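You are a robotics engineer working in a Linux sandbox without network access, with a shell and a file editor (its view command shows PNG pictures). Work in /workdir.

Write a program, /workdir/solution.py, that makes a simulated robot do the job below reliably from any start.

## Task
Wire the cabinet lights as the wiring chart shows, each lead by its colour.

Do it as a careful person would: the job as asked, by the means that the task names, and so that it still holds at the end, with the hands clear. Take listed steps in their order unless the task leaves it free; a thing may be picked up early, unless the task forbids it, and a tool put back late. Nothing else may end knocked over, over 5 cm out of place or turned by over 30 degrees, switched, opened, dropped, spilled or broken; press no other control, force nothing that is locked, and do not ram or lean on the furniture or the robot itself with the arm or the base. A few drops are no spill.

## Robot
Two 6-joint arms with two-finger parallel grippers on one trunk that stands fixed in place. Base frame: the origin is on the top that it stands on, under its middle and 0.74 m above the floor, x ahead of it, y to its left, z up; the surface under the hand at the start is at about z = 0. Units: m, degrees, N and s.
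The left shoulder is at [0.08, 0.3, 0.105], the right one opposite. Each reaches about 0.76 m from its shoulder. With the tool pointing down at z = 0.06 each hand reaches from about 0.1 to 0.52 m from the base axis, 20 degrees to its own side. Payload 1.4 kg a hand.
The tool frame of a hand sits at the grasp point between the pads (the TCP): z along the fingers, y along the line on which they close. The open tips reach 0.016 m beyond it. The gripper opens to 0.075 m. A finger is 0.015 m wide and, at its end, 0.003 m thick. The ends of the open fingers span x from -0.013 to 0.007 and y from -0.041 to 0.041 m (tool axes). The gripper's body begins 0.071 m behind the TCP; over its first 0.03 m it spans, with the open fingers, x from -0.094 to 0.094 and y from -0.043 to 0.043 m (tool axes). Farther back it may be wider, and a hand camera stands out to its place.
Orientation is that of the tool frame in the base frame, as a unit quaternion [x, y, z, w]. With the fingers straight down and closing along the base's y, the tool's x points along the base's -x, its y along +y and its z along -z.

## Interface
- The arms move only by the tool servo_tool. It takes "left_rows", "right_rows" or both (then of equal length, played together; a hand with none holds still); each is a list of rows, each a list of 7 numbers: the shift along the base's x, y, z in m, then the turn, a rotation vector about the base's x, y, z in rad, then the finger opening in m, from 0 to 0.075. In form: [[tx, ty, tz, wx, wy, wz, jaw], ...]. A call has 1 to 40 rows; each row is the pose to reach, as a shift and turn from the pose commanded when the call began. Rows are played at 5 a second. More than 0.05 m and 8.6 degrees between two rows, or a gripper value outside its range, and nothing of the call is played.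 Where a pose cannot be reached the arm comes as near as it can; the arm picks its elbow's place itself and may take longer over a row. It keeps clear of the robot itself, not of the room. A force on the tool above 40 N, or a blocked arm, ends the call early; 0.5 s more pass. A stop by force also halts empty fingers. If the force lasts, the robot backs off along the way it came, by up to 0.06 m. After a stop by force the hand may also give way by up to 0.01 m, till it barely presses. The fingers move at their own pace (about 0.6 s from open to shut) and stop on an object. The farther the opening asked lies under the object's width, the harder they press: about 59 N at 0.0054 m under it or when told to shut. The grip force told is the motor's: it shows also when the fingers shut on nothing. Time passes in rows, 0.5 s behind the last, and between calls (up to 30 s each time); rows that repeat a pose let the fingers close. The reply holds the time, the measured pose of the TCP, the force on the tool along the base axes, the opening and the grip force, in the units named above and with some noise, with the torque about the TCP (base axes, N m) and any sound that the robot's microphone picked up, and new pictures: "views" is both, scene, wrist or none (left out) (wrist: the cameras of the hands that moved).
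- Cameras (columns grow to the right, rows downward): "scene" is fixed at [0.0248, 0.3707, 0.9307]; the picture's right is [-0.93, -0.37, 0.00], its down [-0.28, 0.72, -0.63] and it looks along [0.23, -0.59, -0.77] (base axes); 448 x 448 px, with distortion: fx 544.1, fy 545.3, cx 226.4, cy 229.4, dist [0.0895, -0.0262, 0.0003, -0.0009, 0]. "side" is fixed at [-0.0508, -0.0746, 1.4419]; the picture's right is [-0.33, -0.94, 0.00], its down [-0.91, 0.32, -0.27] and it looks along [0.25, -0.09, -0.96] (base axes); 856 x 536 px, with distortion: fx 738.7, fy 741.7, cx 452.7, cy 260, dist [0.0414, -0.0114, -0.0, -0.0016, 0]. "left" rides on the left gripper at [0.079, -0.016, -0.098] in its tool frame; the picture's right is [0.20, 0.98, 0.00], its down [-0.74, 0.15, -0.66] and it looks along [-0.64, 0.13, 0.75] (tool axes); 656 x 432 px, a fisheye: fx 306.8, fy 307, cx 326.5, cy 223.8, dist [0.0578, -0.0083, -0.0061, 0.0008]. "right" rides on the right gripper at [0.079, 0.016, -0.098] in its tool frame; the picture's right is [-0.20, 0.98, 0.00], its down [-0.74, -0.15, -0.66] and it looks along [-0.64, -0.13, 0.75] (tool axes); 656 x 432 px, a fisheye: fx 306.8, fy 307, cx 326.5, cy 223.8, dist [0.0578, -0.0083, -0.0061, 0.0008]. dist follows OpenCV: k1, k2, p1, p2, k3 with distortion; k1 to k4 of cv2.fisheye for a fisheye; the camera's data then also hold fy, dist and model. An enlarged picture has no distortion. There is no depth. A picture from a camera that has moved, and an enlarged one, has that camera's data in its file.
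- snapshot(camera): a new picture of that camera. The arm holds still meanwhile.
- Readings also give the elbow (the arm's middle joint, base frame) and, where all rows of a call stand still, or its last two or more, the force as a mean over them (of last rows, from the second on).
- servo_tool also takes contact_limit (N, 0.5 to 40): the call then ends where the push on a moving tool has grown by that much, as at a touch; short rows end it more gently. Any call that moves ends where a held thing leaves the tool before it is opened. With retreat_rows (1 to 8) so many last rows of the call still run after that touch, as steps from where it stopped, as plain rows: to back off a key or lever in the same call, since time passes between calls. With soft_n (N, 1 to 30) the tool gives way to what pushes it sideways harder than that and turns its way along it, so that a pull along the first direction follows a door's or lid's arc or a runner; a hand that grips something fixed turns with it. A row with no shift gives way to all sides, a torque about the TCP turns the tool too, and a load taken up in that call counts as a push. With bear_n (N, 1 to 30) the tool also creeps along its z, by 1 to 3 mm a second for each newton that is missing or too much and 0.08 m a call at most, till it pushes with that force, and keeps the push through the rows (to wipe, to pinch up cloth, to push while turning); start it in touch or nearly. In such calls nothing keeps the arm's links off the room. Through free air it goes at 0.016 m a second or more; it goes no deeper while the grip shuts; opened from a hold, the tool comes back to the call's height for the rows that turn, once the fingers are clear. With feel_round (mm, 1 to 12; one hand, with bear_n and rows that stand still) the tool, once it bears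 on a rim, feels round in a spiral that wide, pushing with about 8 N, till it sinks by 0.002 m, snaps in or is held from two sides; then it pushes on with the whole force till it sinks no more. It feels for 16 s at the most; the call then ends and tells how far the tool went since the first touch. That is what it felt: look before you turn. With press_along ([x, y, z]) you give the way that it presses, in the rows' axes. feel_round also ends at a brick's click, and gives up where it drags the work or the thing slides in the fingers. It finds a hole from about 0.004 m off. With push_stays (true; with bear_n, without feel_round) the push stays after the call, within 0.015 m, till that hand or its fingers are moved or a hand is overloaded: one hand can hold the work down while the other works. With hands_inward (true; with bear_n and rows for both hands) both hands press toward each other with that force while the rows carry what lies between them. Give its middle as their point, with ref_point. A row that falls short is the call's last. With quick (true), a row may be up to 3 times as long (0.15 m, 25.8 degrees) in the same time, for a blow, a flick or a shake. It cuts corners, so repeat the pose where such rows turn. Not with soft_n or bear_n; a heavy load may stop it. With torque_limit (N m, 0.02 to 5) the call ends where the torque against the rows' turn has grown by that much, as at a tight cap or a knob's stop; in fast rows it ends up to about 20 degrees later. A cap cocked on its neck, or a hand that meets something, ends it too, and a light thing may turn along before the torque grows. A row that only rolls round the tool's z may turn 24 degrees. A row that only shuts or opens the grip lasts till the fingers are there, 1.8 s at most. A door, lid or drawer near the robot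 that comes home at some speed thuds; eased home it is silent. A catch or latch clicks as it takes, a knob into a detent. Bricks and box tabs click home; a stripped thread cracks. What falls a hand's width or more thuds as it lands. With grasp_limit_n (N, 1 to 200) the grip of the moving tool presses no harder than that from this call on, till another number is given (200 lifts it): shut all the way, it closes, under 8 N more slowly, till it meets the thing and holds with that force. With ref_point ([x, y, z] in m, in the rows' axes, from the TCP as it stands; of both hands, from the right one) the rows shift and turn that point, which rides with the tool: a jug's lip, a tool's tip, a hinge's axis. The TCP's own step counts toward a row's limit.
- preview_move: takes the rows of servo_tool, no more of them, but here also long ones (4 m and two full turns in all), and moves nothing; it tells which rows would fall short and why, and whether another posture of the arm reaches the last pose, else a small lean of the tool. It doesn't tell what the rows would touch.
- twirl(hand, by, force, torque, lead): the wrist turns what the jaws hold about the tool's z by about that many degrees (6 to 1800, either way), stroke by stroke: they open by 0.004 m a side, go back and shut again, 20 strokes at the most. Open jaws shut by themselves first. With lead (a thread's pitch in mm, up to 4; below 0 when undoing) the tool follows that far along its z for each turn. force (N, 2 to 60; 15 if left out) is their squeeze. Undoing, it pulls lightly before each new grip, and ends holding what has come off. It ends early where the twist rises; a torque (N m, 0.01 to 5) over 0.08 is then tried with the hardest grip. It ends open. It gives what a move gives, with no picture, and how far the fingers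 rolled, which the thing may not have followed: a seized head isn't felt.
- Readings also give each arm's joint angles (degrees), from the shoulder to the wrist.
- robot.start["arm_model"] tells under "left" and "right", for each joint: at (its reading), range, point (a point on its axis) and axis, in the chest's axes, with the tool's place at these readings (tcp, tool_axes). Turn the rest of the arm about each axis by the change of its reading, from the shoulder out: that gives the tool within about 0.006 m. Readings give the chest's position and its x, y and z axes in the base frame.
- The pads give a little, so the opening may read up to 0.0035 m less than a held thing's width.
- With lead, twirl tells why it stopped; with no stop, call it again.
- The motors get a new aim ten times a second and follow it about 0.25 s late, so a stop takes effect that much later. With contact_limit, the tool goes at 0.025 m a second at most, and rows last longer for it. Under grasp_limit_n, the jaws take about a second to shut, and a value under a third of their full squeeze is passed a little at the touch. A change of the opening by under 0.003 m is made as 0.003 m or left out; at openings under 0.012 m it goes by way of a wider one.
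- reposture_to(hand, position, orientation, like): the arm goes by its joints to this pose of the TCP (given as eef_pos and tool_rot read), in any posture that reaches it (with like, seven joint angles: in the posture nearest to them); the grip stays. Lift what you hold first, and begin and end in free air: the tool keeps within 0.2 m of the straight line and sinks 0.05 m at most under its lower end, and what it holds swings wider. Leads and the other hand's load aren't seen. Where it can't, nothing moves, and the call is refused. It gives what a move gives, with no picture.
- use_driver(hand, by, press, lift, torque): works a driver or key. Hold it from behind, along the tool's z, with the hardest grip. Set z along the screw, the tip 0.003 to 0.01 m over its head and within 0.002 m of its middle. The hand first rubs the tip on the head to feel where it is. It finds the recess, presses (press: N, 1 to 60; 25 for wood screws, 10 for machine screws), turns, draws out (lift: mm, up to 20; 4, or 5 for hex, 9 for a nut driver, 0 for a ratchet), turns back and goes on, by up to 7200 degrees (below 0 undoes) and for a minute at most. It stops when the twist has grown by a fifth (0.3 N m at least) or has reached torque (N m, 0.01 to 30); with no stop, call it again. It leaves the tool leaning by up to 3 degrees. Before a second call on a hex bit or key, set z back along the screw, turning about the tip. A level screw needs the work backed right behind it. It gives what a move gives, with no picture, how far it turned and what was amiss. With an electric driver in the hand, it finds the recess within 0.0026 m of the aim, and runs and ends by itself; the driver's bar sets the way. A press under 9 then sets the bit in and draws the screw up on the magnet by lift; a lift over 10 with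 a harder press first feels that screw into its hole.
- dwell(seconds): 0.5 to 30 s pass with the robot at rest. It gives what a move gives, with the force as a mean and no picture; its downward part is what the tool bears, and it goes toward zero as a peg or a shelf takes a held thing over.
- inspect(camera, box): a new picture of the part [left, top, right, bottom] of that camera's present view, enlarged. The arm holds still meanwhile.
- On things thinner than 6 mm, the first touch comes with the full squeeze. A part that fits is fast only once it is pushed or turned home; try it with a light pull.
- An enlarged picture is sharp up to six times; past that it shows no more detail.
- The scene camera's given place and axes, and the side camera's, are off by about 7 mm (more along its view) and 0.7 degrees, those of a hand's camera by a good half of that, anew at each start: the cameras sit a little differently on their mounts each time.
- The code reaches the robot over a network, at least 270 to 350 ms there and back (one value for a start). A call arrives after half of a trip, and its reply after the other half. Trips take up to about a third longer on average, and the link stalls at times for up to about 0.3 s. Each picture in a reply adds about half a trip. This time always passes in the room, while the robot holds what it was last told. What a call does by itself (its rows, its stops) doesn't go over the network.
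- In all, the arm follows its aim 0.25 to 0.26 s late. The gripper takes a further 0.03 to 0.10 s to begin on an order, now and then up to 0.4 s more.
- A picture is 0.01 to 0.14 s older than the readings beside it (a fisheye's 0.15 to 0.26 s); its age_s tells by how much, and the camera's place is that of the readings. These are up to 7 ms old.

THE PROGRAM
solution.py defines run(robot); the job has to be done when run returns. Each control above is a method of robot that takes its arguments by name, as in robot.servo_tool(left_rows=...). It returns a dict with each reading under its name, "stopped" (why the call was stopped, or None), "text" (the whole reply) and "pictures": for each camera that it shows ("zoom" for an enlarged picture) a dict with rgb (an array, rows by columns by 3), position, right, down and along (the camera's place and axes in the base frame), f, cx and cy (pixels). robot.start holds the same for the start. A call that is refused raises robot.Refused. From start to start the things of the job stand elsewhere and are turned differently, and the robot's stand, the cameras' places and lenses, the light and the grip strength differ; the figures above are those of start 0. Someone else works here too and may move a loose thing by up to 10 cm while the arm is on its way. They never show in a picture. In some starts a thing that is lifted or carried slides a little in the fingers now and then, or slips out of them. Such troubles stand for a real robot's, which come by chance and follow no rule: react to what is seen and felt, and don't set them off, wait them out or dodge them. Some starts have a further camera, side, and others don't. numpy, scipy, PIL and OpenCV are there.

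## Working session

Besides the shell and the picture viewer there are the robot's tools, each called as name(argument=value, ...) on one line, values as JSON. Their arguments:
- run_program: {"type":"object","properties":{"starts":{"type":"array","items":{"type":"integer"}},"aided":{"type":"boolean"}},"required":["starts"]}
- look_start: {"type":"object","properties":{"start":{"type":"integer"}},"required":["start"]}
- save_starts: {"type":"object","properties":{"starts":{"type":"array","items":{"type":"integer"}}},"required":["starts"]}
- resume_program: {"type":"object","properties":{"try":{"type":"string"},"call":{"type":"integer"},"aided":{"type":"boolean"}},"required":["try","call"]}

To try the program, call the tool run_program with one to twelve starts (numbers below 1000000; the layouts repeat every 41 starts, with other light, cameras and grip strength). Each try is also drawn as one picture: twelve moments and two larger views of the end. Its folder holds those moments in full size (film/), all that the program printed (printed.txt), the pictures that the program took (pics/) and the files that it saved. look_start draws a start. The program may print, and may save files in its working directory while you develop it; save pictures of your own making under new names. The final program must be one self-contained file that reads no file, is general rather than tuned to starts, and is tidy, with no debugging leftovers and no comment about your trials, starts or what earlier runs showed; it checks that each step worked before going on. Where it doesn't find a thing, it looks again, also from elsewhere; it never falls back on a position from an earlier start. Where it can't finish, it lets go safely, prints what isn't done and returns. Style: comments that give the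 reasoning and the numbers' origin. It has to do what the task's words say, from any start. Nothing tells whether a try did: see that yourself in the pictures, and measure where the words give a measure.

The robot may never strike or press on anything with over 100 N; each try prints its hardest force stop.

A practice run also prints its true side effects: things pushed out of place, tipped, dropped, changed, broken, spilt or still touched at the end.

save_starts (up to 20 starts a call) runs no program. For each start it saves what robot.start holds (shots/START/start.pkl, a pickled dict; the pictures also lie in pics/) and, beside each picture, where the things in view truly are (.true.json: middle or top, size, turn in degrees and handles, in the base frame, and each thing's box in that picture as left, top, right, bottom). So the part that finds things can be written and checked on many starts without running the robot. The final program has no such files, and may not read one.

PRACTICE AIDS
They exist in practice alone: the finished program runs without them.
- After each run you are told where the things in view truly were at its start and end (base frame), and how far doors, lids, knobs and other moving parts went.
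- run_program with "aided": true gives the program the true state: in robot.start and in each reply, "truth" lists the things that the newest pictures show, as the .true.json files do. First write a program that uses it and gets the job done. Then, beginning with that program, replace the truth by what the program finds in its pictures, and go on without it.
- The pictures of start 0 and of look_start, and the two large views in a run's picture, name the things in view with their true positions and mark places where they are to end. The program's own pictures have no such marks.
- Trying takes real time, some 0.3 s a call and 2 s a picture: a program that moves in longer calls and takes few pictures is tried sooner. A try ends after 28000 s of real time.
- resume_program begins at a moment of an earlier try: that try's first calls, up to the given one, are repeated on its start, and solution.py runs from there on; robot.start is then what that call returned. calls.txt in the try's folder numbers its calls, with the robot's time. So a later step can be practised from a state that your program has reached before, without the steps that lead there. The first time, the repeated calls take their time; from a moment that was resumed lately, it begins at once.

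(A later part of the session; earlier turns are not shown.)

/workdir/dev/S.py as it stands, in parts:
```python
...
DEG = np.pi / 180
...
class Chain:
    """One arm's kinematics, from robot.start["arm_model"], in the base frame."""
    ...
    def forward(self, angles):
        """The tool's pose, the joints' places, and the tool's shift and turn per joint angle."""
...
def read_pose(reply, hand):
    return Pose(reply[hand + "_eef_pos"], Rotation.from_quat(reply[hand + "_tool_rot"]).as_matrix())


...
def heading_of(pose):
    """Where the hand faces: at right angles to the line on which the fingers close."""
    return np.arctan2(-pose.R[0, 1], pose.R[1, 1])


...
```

```bash
cd /workdir; cat > dev/t7.py <<'E'
from S import *
import pickle,sys
np.set_printoptions(suppress=True,linewidth=200)
for run,n0 in (('009_start0',29),('010_start0',28)):
    L=pickle.load(open(f'runs/{run}/log.pkl','rb')); ch=Chain(L[0][2],'right')
    for i,(n,k,o) in enumerate(L):
        if i<n0 or n!='servo_tool' or (run[2]=='9' and i not in(35,38,39,40,41,42,43)): continue
        p=read_pose(o,'right'); q=np.array(o['right_joint angles'])[Chain.JOINTS]; J=ch.forward(q*DEG)[2]
        F=np.r_[o['right_wrist_force'],o['right_wrist_torque']]
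        print(i,k.get('bear_n'),(np.array(k['right_rows'][-1][:3])*1000).round(1),(p.t*1000).round(1),'lean',round(np.arcsin(p.R[0,2])/DEG,1),'hd',round(heading_of(p)/DEG,1),q,F[:3],'tau',(J.T@F).round(2))
    print(J.round(3))
E
python3 dev/t7.py
```

```text
35 None [2. 0. 0.] [ 399.9 -479.1   41.9] lean 21.1 hd 1.4 [-28.3  17.5 103.4  39.8  81.5 -28.6] [-3.6  1.4  0.1] tau [-0.17  0.23  1.2   0.94  0.05  0.08]
38 None [2. 0. 0.] [ 407.2 -479.4   42.5] lean 21.4 hd 1.7 [-27.8  18.5 101.9  39.8  81.6 -28.4] [-2.9  1.7 -0.3] tau [ 0.13  0.34  1.16  0.84 -0.09  0.04]
39 None [2. 0. 0.] [ 409.  -479.2   42.8] lean 21.5 hd 1.7 [-27.7  18.7 101.6  39.8  81.6 -28.3] [-3.7  1.4 -1.1] tau [-0.11  0.65  1.54  0.99  0.05  0.02]
40 None [2. 0. 0.] [ 409.5 -479.1   42.5] lean 21.1 hd 1.4 [-27.6  19.1 101.1  40.1  81.8 -28.1] [-5.4  1.5  0.3] tau [-0.37  0.18  1.57  1.26  0.11  0.02]
41 None [2. 0. 0.] [ 410.1 -478.9   43. ] lean 20.6 hd 1.5 [-27.4  19.5 100.4  40.9  82.1 -27.9] [-6.4  1.4  1. ] tau [-0.61 -0.08  1.58  1.38  0.25  0.02]
42 None [2. 0. 0.] [ 410.3 -478.8   43. ] lean 20.3 hd 1.4 [-27.4  19.8  99.9  41.4  82.2 -27.9] [-5.7  1.   2. ] tau [-0.62 -0.5   1.05  1.15  0.21  0.01]
43 None [2. 0. 0.] [ 410.6 -478.7   43.1] lean 19.7 hd 1.4 [-27.2  20.2  99.2  42.1  82.5 -27.7] [-6.2  2.2  3.4] tau [-0.29 -0.97  0.95  1.34  0.08  0.05]
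[[ 0.179 -0.055 -0.275 -0.215 -0.076 -0.001]
 [ 0.351  0.028  0.141  0.11  -0.149  0.044]
 [-0.    -0.374 -0.283 -0.04  -0.001 -0.002]
 [ 0.     0.457  0.457  0.457 -0.843  0.339]
 [ 0.     0.889  0.889  0.889  0.433 -0.028]
 [ 1.     0.    -0.    -0.    -0.317 -0.94 ]]
28 None [ 6.2 -3.1  0. ] [ 399.4 -480.2   44.5] lean 21.4 hd 1.1 [-28.6  17.1 103.4  39.8  81.4 -28.6] [-3.3  2.4 -0.5] tau [ 0.21  0.47  1.46  1.04 -0.11  0.13]
29 None [-0.6 -0.4 -1.7] [ 399.1 -480.6   43.3] lean 21.2 hd 1.1 [-28.6  17.2 103.4  39.8  81.4 -28.6] [-0.5  0.3  2. ] tau [ 0.03 -0.61 -0.31  0.13  0.   -0.  ]
32 20 [0. 0. 0.] [ 419.2 -477.9   47.1] lean 8.2 hd 0.3 [-24.3  31.2  81.7  58.9  88.5 -24.7] [-1.9  0.4  0.2] tau [-0.19  0.1   0.55  0.53  0.08  0.02]
35 15 [0. 0. 0.] [ 423.1 -477.3   50.1] lean 0.7 hd 0.9 [-22.7  38.8  69.4  70.1  91.8 -23.7] [-15.3   0.9  -0.1] tau [-2.35  0.78  3.74  3.43  0.85  0.02]
36 22 [0. 0. 0.] [ 427.8 -476.9   53.5] lean -7.0 hd 1.0 [-21.5  49.   52.9  83.9  94.5 -22.3] [-25.8  -0.6  -6.7] tau [-4.75  3.93  6.72  5.22  1.53 -0.02]
37 30 [0. 0. 0.] [ 431.8 -474.4   56.5] lean -8.3 hd -4.4 [-22.2  53.9  43.6  90.3  92.9 -17.5] [ 0.9 -0.6  4.7] tau [-0.1  -3.49 -2.66 -1.51  0.08  0.08]
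40 None [0. 0. 0.] [ 428.8 -478.8   56.5] lean -9.9 hd 0.1 [-21.2  53.5  44.9  89.8  96.1 -20.7] [ 1.4 -2.3  2.8] tau [-0.64 -1.16 -0.91 -0.25  0.29 -0.08]
43 None [-23.6  -4.9  39.5] [ 428.8 -478.8   56.5] lean -9.9 hd 0.1 [-21.2  53.4  45.   89.8  96.1 -20.7] [ 1.6 -2.4  2.4] tau [-0.64 -1.08 -0.95 -0.4   0.31 -0.07]
[[ 0.179 -0.045 -0.192 -0.214 -0.055 -0.   ]
 [ 0.369  0.018  0.074  0.083 -0.154  0.044]
 [-0.    -0.388 -0.177  0.075  0.033 -0.002]
 [ 0.     0.362  0.362  0.362 -0.923 -0.171]
 [ 0.     0.932  0.932  0.932  0.358 -0.048]
 [ 1.     0.    -0.    -0.     0.143 -0.984]]
```

```bash
cd /workdir; ls; ls parts dev runs; wc -l parts/*; cat parts/p0_head.py parts/p1_geom.py
```

```text
dev
parts
pics
runs
shots
solution.py
start0
dev:
G.pkl
G2.pkl
S.py
ba.py
ba2.py
ba3.py
build.sh
cam.py
dbg.py
e1.py
e2.py
e3.py
e4.py
e5.py
e6.py
kin.py
lib0.py
m.png
m2.png
mont.py
t1.py
t2.py
t3.py
t4.py
t5.py
t6.py
t7.py
truth.py
x.pkl

parts:
p0_head.py
p1_geom.py
p2_calib.py
p3_rail.py
p6_arm.py

runs:
004_start0
005_start0
006_start0
007_start0
008_start0
009_start0
010_start0
   11 parts/p0_head.py
  144 parts/p1_geom.py
  175 parts/p2_calib.py
  204 parts/p3_rail.py
  134 parts/p6_arm.py
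  668 total
"""Wire the cabinet lights: plug each lead into the sockets that the chart gives."""
import cv2
import numpy as np
from scipy.ndimage import map_coordinates
from scipy.spatial.transform import Rotation

MM = 0.001
DEG = np.pi / 180
X, Y, Z = np.eye(3)
HANDS = ("left", "right")


# ---------------------------------------------------------------------------
# Poses and cameras
# ---------------------------------------------------------------------------

def rot(vector):
    return cv2.Rodrigues(np.asarray(vector, float))[0]


def rotvec(matrix):
    return Rotation.from_matrix(matrix).as_rotvec()


def unit(v):
    return v / np.maximum(np.linalg.norm(v, axis=-1, keepdims=True), 1e-12)


def dot(a, b):
    return (a * b).sum(-1)


def wrap(angle):
    return (angle + np.pi) % (2 * np.pi) - np.pi


class Pose:
    """A place t and axes R (as columns)."""

    def __init__(self, t, R):
        self.t, self.R = np.asarray(t, float), np.asarray(R, float)

    def __matmul__(self, other):
        return Pose(self.t + self.R @ other.t, self.R @ other.R)

    def __call__(self, points):
        return np.asarray(points, float) @ self.R.T + self.t

    def inverse(self):
        return Pose(-self.R.T @ self.t, self.R.T)

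    def moved(self, step, pivot=None):
        """Shifted by step[:3] and turned by step[3:] about the pivot."""
        pivot = self.t if pivot is None else pivot
        turn = rot(step[3:])
        return Pose(pivot + turn @ (self.t - pivot) + step[:3], turn @ self.R)

    def shifted(self, shift):
        return Pose(self.t + shift, self.R)

    def step_to(self, other):
        return np.r_[other.t - self.t, rotvec(other.R @ self.R.T)]


def tool_axes(heading, lean):
    """Fingers down, leaning forward by lean, with the hand's camera looking along heading."""
    return rot(Z * heading) @ rot(-Y * lean) @ np.diag([-1.0, 1.0, -1.0])


class Picture:
    """A picture with its lens. pose starts as the camera's read place in the base frame."""

    def __init__(self, data):
        self.rgb = data["rgb"]
        axes = np.array([data["right"], data["down"], data["along"]], float).T
        self.pose = Pose(data["position"], Rotation.from_matrix(axes).as_matrix())
        self.f = np.array([data["f"], data.get("fy", data["f"])], float)
        self.centre = np.array([data["cx"], data["cy"]], float)
        self.fisheye = data.get("model") == "fisheye"
        self.dist = np.array(data["dist"], float) if self.fisheye else None
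        # Logarithms make edges independent of exposure; blue against red tells the mat from all else.
        log = np.log(cv2.GaussianBlur(self.rgb.astype(np.float32), (0, 0), 0.7) + 12)
        self.light, self.blue = log.mean(2), log[..., 2] - log[..., 0]
        self.usable = np.zeros(self.rgb.shape[:2], np.uint8)
        self.usable[4:-4, 4:-4] = 1
        if self.fisheye:  # its image circle ends 1.14 f from the middle
            v, u = np.indices(self.usable.shape)
            self.usable[np.hypot(u - self.centre[0], v - self.centre[1]) > 1.11 * self.f[0]] = 0

    def _bend(self, angle):
        k, a2 = self.dist, angle * angle
        return 1 + a2 * (k[0] + a2 * (k[1] + a2 * (k[2] + a2 * k[3])))

    def project(self, points):
        p = (np.asarray(points, float) - self.pose.t) @ self.pose.R
        if self.fisheye:
            r = np.hypot(p[..., 0], p[..., 1]) + 1e-12
            angle = np.minimum(np.arctan2(r, p[..., 2]), 1.5)
            return p[..., :2] * (angle * self._bend(angle) / r)[..., None] * self.f + self.centre
        return p[..., :2] / np.maximum(p[..., 2:], 1e-3) * self.f + self.centre

    def ray(self, pixels):
        p = (np.asarray(pixels, float) - self.centre) / self.f
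        if self.fisheye:
            r = np.linalg.norm(p, axis=-1, keepdims=True) + 1e-12
            angle = r
            for _ in range(10):
                angle = r / self._bend(angle)
            p = np.concatenate([p * np.sin(angle) / r, np.cos(angle)], -1)
        else:
            p = unit(np.concatenate([p, np.ones_like(p[..., :1])], -1))
        return p @ self.pose.R.T

    def sees(self, pixels):
        return sample(self.usable, pixels, order=0) > 0

    def blank_out(self, corners, margin):
        """Marks the convex solid with these corners as unusable, and margin (rad) round it."""
        share = np.linspace(0, 1, 5)[:, None, None, None]
        dense = (corners[:, None] * share + corners[None] * (1 - share)).reshape(-1, 3)
        hull = cv2.convexHull(np.clip(self.project(dense), -4000, 4000).astype(np.int32))
        cv2.fillConvexPoly(self.usable, hull, 0)
        cv2.polylines(self.usable, [hull], True, 0, int(2 * margin * self.f[0]) + 1)


def sample(image, pixels, order=1):
    return map_coordinates(image, [pixels[..., 1], pixels[..., 0]], order=order, mode="constant")


def normals(picture, points, along, outward):
    """Pixels of outline points, and there the unit directions along and out of the outline."""
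    pixels = picture.project(points)
    tangent = unit(picture.project(points + 1e-4 * along) - pixels)
    normal = tangent[..., ::-1] * [1, -1]
    side = np.sign(dot(picture.project(points + 1e-4 * outward) - pixels, normal))
    return pixels, tangent, normal * side[..., None]


def slopes(image, pixels, tangent, normal, offsets):
    """The image's rise over 1.5 px across an outline, at these offsets from it."""
    across = np.r_[offsets[0] - 0.75 + 0.5 * np.arange(len(offsets) + 3)]
    line = pixels[:, None] + across[None, :, None] * normal[:, None]
    profile = sum(sample(image, line + k * tangent[:, None]) for k in (-1, 0, 1)) / 3
    return profile[:, 3:] - profile[:, :-3]


def peaks(response, offsets):
    """Per row, the offset and the height of the highest true peak."""
    inner = response[:, 1:-1]
    inner = np.where((inner >= response[:, :-2]) & (inner >= response[:, 2:]), inner, 0)
    row, column = np.arange(len(response)), inner.argmax(1) + 1
    before, height, after = (response[row, column + k] for k in (-1, 0, 1))
    shift = 0.25 * (before - after) / np.minimum(before - 2 * height + after, -1e-9)
    return offsets[column] + np.clip(shift, -0.25, 0.25), inner.max(1)
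```

```bash
cd /workdir; cat parts/p2_calib.py parts/p6_arm.py
```

```text
# ---------------------------------------------------------------------------
# The arms, and where they truly are
# ---------------------------------------------------------------------------

class Chain:
    """One arm's kinematics, from robot.start["arm_model"], in the base frame."""

    JOINTS = [0, 1, 3, 4, 5, 6]  # the third of the seven listed joints is fixed

    def __init__(self, start, hand):
        model = start["arm_model"][hand]
        chest = Pose(start["chest position"], np.array(start["chest axes"]).T)
        self.rest = np.array(model["at"])[self.JOINTS] * DEG
        self.low, self.high = np.array(model["range"])[self.JOINTS].T * DEG
        self.points = chest(np.array(model["point"])[self.JOINTS])
        self.axes = unit(np.array(model["axis"])[self.JOINTS] @ chest.R.T)
        self.tool = chest @ Pose(model["tcp"], Rotation.from_matrix(np.array(model["tool_axes"]).T).as_matrix())

    def forward(self, angles):
        """The tool's pose, the joints' places, and the tool's shift and turn per joint angle."""
        link, points, axes = Pose(np.zeros(3), np.eye(3)), [], []
        for point, axis, turn in zip(self.points, self.axes, angles - self.rest):
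            points.append(link(point))
            axes.append(link.R @ axis)
            R = rot(axis * turn)
            link = link @ Pose(point - R @ point, R)
        tool, points, axes = link @ self.tool, np.array(points), np.array(axes)
        return tool, points, np.r_[np.cross(axes, tool.t - points).T, axes.T]

    def solve(self, pose, angles=None):
        """Joint angles for a pose, and whether they reach it."""
        angles = self.rest if angles is None else angles
        weight = np.array([1, 1, 1, 0.2, 0.2, 0.2])  # a radian counts as a hand's length
        for _ in range(40):
            tool, _, jacobian = self.forward(angles)
            miss, jacobian = weight * tool.step_to(pose), weight[:, None] * jacobian
            if np.linalg.norm(miss) < 0.3 * MM:
                return angles, True
            step = np.linalg.solve(jacobian.T @ jacobian + 1e-4 * np.eye(6), jacobian.T @ miss)
            angles = np.clip(angles + step * min(1, 0.4 / np.abs(step).max()), self.low, self.high)
        return angles, False

    def weight_torques(self, tool, points, jacobian):
        """Rough gravity torques; the links are taken as about a kilogram each."""
        middles = (points[1] + points[2]) / 2, (points[2] + points[3]) / 2, (points[5] + tool.t) / 2
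        torques = np.zeros(6)
        for last, middle in zip((2, 3, 6), middles):
            torques[:last] += dot(jacobian[3:, :last].T, np.cross(middle - points[:last], -11 * Z))
        return torques


class Calibration:
    """A Kalman filter that turns motor readings into true poses in the rail's frame.

    Its state is the rail's place (x, y, turn) and, for each arm, six joint offsets, six
    joint sags per N m, and the shift and turn of the camera on its mount.
    """

    SPREAD = np.r_[[2 * DEG] * 6, [0.1 * DEG] * 3, [0.8 * DEG] * 3, [3.5 * MM] * 3, [0.4 * DEG] * 3]
    # What no such model foretells, the play of the joints: the scatter of its residuals on the rail.
    PLAY = np.array([0.7 * MM] * 3 + [0.3 * DEG] * 3)

    def __init__(self, start):
        self.chains = {hand: Chain(start, hand) for hand in HANDS}
        self.part = {hand: slice(3 + 18 * i, 21 + 18 * i) for i, hand in enumerate(HANDS)}
        self.mounts = {hand: read_pose(start, hand).inverse() @ Picture(start["pictures"][hand]).pose
                       for hand in HANDS}
        self.state = np.zeros(39)
        self.spread = np.diag(np.r_[20 * MM, 20 * MM, 3 * DEG, self.SPREAD, self.SPREAD] ** 2)

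    def rail(self):
        """The rail's frame in the base frame."""
        return Pose([*self.state[:2], 0], rot(Z * self.state[2]))

    def mount(self, hand):
        """The camera in the tool's frame."""
        return self.mounts[hand].moved(self.state[self.part[hand]][12:])

    def true_pose(self, hand, read, angles):
        """The tool in the rail's frame, and how its camera moves with the filter's state."""
        chain, errors = self.chains[hand], self.state[self.part[hand]]
        ideal, points, jacobian = chain.forward(angles)
        torques = chain.weight_torques(ideal, points, jacobian)
        bent = chain.forward(angles + errors[:6] + errors[6:12] * torques)[0]
        to_rail = self.rail().inverse()
        tool = to_rail @ read.moved(ideal.step_to(bent))

        joints = np.r_[to_rail.R @ jacobian[:3], to_rail.R @ jacobian[3:]]
        lever = -tool.R @ self.mounts[hand].t
        mount = np.block([[tool.R, np.cross(tool.R.T, lever).T], [np.zeros((3, 3)), tool.R]])
        effect = np.zeros((6, 39))
        effect[:3, :2] = -to_rail.R[:, :2]
        effect[:, 2] = np.r_[-np.cross(Z, tool.t), -Z]
        effect[:, self.part[hand]] = np.c_[joints, joints * torques, mount]
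        return tool, effect

    def reading_for(self, hand, target, angles=None):
        """The reading that puts the tool truly at target, its joint angles, and whether it is in reach."""
        rail = self.rail()
        read = goal = rail @ target
        for _ in range(2):
            angles, reached = self.chains[hand].solve(read, angles)
            read = read.moved((rail @ self.true_pose(hand, read, angles)[0]).step_to(goal))
        return read, angles, reached

    def learn(self, effect, prior, found, posterior):
        """Takes in that a quantity with this prior spread turned out to be found +- posterior."""
        gain = self.spread @ effect.T @ np.linalg.inv(prior)
        self.state = self.state + gain @ found
        self.spread = self.spread - gain @ (prior - posterior) @ gain.T

    def learn_fingertips(self, hand, picture, opening):
        """Corrects the camera's place on the hand by where the two fingertips show."""
        picture.pose = self.mount(hand)
        tips = np.array([FINGER_TIP + side * Y * (opening / 2 + FINGER_END) for side in (-1, 1)])
        found = [find_fingertip(picture, tip) for tip in tips]
        if any(pixel is None for pixel in found):
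            return False
        expected = picture.project(tips)
        effect = np.zeros((4, 39))
        for k in range(6):
            picture.pose = self.mount(hand).moved(1e-4 * np.eye(6)[k])
            effect[:, self.part[hand].start + 12 + k] = (picture.project(tips) - expected).ravel() / 1e-4
        noise = (0.002 * picture.f[0]) ** 2 * np.eye(4)  # 0.3 mm at the tips
        known = effect @ self.spread @ effect.T
        miss = (np.array(found) - expected).ravel()
        if miss @ np.linalg.solve(known + noise, miss) > 30:
            return False
        self.learn(effect, known + noise, miss, np.zeros((4, 4)))
        return True


def read_pose(reply, hand):
    return Pose(reply[hand + "_eef_pos"], Rotation.from_quat(reply[hand + "_tool_rot"]).as_matrix())


# The finger, in the tool's frame, as its own camera and the other hand's show it. The near corner
# of its tip is the point that stands out in a picture; its far edge slopes away at 42 degrees.
FINGER_TIP = np.array([7, 0, 16]) * MM
FINGER_END = 2.2 * MM  # from the pad's face to the middle of the rounded end
FINGER_PARTS = [np.array(corners) * MM for corners in (
    [(7, 0, 16), (7, 3.3, 16), (-6, 0, 16), (-6, 3.3, 16), (7, 0, -6), (7, 6.5, -6), (-26, 0, -6)],
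    [(7, 0, -6), (7, 6.5, -6), (-26, 0, -6), (7, 0, -75), (7, 26, -50), (7, 26, -75), (-68, 0, -50)])]
PALM = np.array([(x, y, z) for x in (8, 20) for y in (-48, 48) for z in (-64, -125)]) * MM


def find_fingertip(picture, tip):
    """The outermost pixel of the dark finger near where its tip is expected, against a lighter ground."""
    pixel = picture.project(tip)
    outward = unit(picture.project(tip + MM * Z) - pixel)
    reach = 0.09 * picture.f[0]  # 12 mm at the tips: over three times the mount's error
    v, u = np.indices(picture.light.shape)
    near = np.hypot(u - pixel[0], v - pixel[1]) < reach
    finger, ground = np.percentile(picture.light[near], [4, 70])
    if ground < finger + 0.35:
        return None
    dark = (near & (picture.light < (finger + ground) / 2)
            & (picture.blue < np.percentile(picture.blue[near], 70) - 0.1))
    count, labels, stats, _ = cv2.connectedComponentsWithStats(dark.astype(np.uint8))
    if count < 2:
        return None
    pixels = np.argwhere(labels == 1 + stats[1:, cv2.CC_STAT_AREA].argmax())[:, ::-1]
    height = pixels @ outward
    cap = pixels[height > height.max() - 0.002 * picture.f[0] - 0.5].mean(0)
    cap = cap + outward * (height.max() - cap @ outward)
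    return cap if np.linalg.norm(cap - pixel) < 0.85 * reach else None


def blank_out_hand(picture, tool, opening, margin):
    for side in (-1, 1):
        for part in FINGER_PARTS:
            picture.blank_out(tool((part + Y * opening / 2) * [1, side, 1]), margin)
    picture.blank_out(tool(PALM), margin)


# ---------------------------------------------------------------------------
# Moving and looking
# ---------------------------------------------------------------------------

WIDE_OPEN = 0.075


def heading_of(pose):
    """Where the hand faces: at right angles to the line on which the fingers close."""
    return np.arctan2(-pose.R[0, 1], pose.R[1, 1])


class Arm:
    """One arm. Poses given to it and by it are true ones in the rail's frame."""

    def __init__(self, robot, calibration, hand):
        self.robot, self.calibration, self.hand = robot, calibration, hand
        self.chain = calibration.chains[hand]
        self.note(robot.start)
        self.aim = self.read  # the pose last commanded, from which rows count
        self.jaw = self.opening
        self.play = np.zeros(6)  # what the last look showed beyond the calibration

    def note(self, reply):
        self.read = read_pose(reply, self.hand)
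        self.angles = np.array(reply[self.hand + "_joint angles"])[Chain.JOINTS] * DEG
        self.opening = reply[self.hand + "_grip_width"]
        self.force = np.array(reply[self.hand + "_wrist_force"])

    def pose(self):
        return self.calibration.true_pose(self.hand, self.read, self.angles)[0].moved(self.play)

    def reaches(self, target, spare=5 * DEG):
        """Whether the pose is in reach with every joint that far from its stops."""
        _, angles, reached = self.calibration.reading_for(self.hand, target)
        return reached and min((angles - self.chain.low).min(), (self.chain.high - angles).min()) > spare

    def play_rows(self, steps, **options):
        """Plays steps (shift and turn from the commanded pose, base frame) as rows."""
        rows = [[*map(float, step), self.jaw] for step in steps]
        reply = self.robot.servo_tool(**{self.hand + "_rows": rows}, **options)
        self.note(reply)
        lag = self.read.step_to(self.aim.moved(steps[-1]))
        if reply["stopped"] or "bear_n" in options or np.linalg.norm(lag[:3]) > 15 * MM:
            self.aim = self.read
        else:
            self.aim = self.aim.moved(steps[-1])
        return reply

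    def move(self, *targets, pace=0.035, **options):
        """Goes through the poses on straight lines, easing into and out of each leg; pace is m a row."""
        poses, last, angles = [], self.aim, self.angles
        for target in targets:
            goal, angles, _ = self.calibration.reading_for(self.hand, target, angles)
            # The heading turns the way that the wrist allows: never through the robot's back.
            swing = heading_of(goal) - heading_of(last)
            tilt = rotvec(rot(-Z * swing) @ goal.R @ last.R.T)
            rows = max(np.linalg.norm(goal.t - last.t) / pace, (abs(swing) + np.linalg.norm(tilt)) / (6 * DEG))
            rows = int(np.ceil(1.25 * rows + 0.5))
            for share in np.arange(1, rows + 1) / rows:
                share = share - 0.25 * np.sin(2 * np.pi * share) / (2 * np.pi)
                poses.append(Pose(last.t + share * (goal.t - last.t), rot(Z * swing * share) @ rot(tilt * share) @ last.R))
            last = goal
        self.play = np.zeros(6)
        poses.append(last)  # a row at rest, so that a picture taken next is not of the way there
        while poses:
            steps = [self.aim.step_to(pose) for pose in poses[:40]]
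            far = [i for i, step in enumerate(steps) if np.linalg.norm(step[3:]) > 2.5]
            steps = steps[:far[0]] if far else steps
            reply, poses = self.play_rows(steps, **options), poses[len(steps):]
            if reply["stopped"]:
                break
        return reply

    def shift(self, step, pace=0.01, rest=0, **options):
        """Moves by a small shift and turn, given in the rail's axes, from where the hand is commanded."""
        R = self.calibration.rail().R
        step = np.r_[R @ step[:3], R @ step[3:]] if len(step) == 6 else np.r_[R @ step, 0, 0, 0]
        rows = int(max(1, np.ceil(np.linalg.norm(step[:3]) / pace), np.ceil(np.linalg.norm(step[3:]) / (4 * DEG))))
        return self.play_rows([step * min(i / rows, 1) for i in range(1, rows + rest + 1)], **options)

    def settle(self, target, within, tries=4):
        """Works off what friction has left of the way to a near pose. True once within so many m."""
        for _ in range(tries):
            miss = self.pose().step_to(target)
            if np.linalg.norm(miss[:3]) < within and np.linalg.norm(miss[3:]) < 1.0 * DEG:
                return True
            if self.shift(miss)["stopped"]:
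                break
        return np.linalg.norm(self.pose().t - target.t) < within

    def set_jaw(self, opening, **options):
        self.jaw = opening
        return self.play_rows([np.zeros(6)], **options)

    def take(self, about=None, size=None):
        """A new picture: the whole view, or size pixels of it round a point in the tool's frame, enlarged."""
        if about is None:
            picture = Picture(self.robot.snapshot(camera=self.hand)["pictures"][self.hand])
        else:
            wide = Picture(self.robot.start["pictures"][self.hand])
            wide.pose = self.calibration.mount(self.hand)
            limit = np.array(wide.rgb.shape[1::-1]) - size / 2
            middle = np.clip(wide.project(about), size / 2, limit)
            box = [int(round(v)) for v in (*(middle - size / 2), *(middle + size / 2))]
            picture = Picture(self.robot.inspect(camera=self.hand, box=box)["pictures"]["zoom"])
        self.read = picture.pose @ self.calibration.mounts[self.hand].inverse()
        return picture

    def locate(self, pictures, held=False):
        """Places pictures from this pose by the rail in them, and learns from it. True if the rail was seen."""
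        calibration = self.calibration
        tool, effect = calibration.true_pose(self.hand, self.read, self.angles)
        camera = tool @ calibration.mount(self.hand)
        part = calibration.part[self.hand].start + 12
        margin = 0.015 + 12 * np.sqrt(calibration.spread[part + 1, part + 1])  # wider while the mount is unsure
        for picture in pictures:
            picture.pose = camera
            blank_out_hand(picture, tool, self.opening, margin)
        prior = effect @ calibration.spread @ effect.T + np.diag(calibration.PLAY ** 2)
        step, posterior, agreement = fit_rail(pictures, camera, tool.t, prior)
        self.agreement, self.surprise = agreement, step @ np.linalg.solve(prior, step)
        # True fits agree with 0.65 to 0.95 of the outline; fits on the wrong edges stay under 0.45.
        seen = agreement > 0.5 and self.surprise < 60
        self.play = np.zeros(6)
        if seen:
            calibration.learn(effect, prior, step, posterior)
            camera = camera.moved(step, tool.t)
            self.play = self.pose().step_to(camera @ calibration.mount(self.hand).inverse())
        for picture in pictures:
            picture.pose = camera
        return seen
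```

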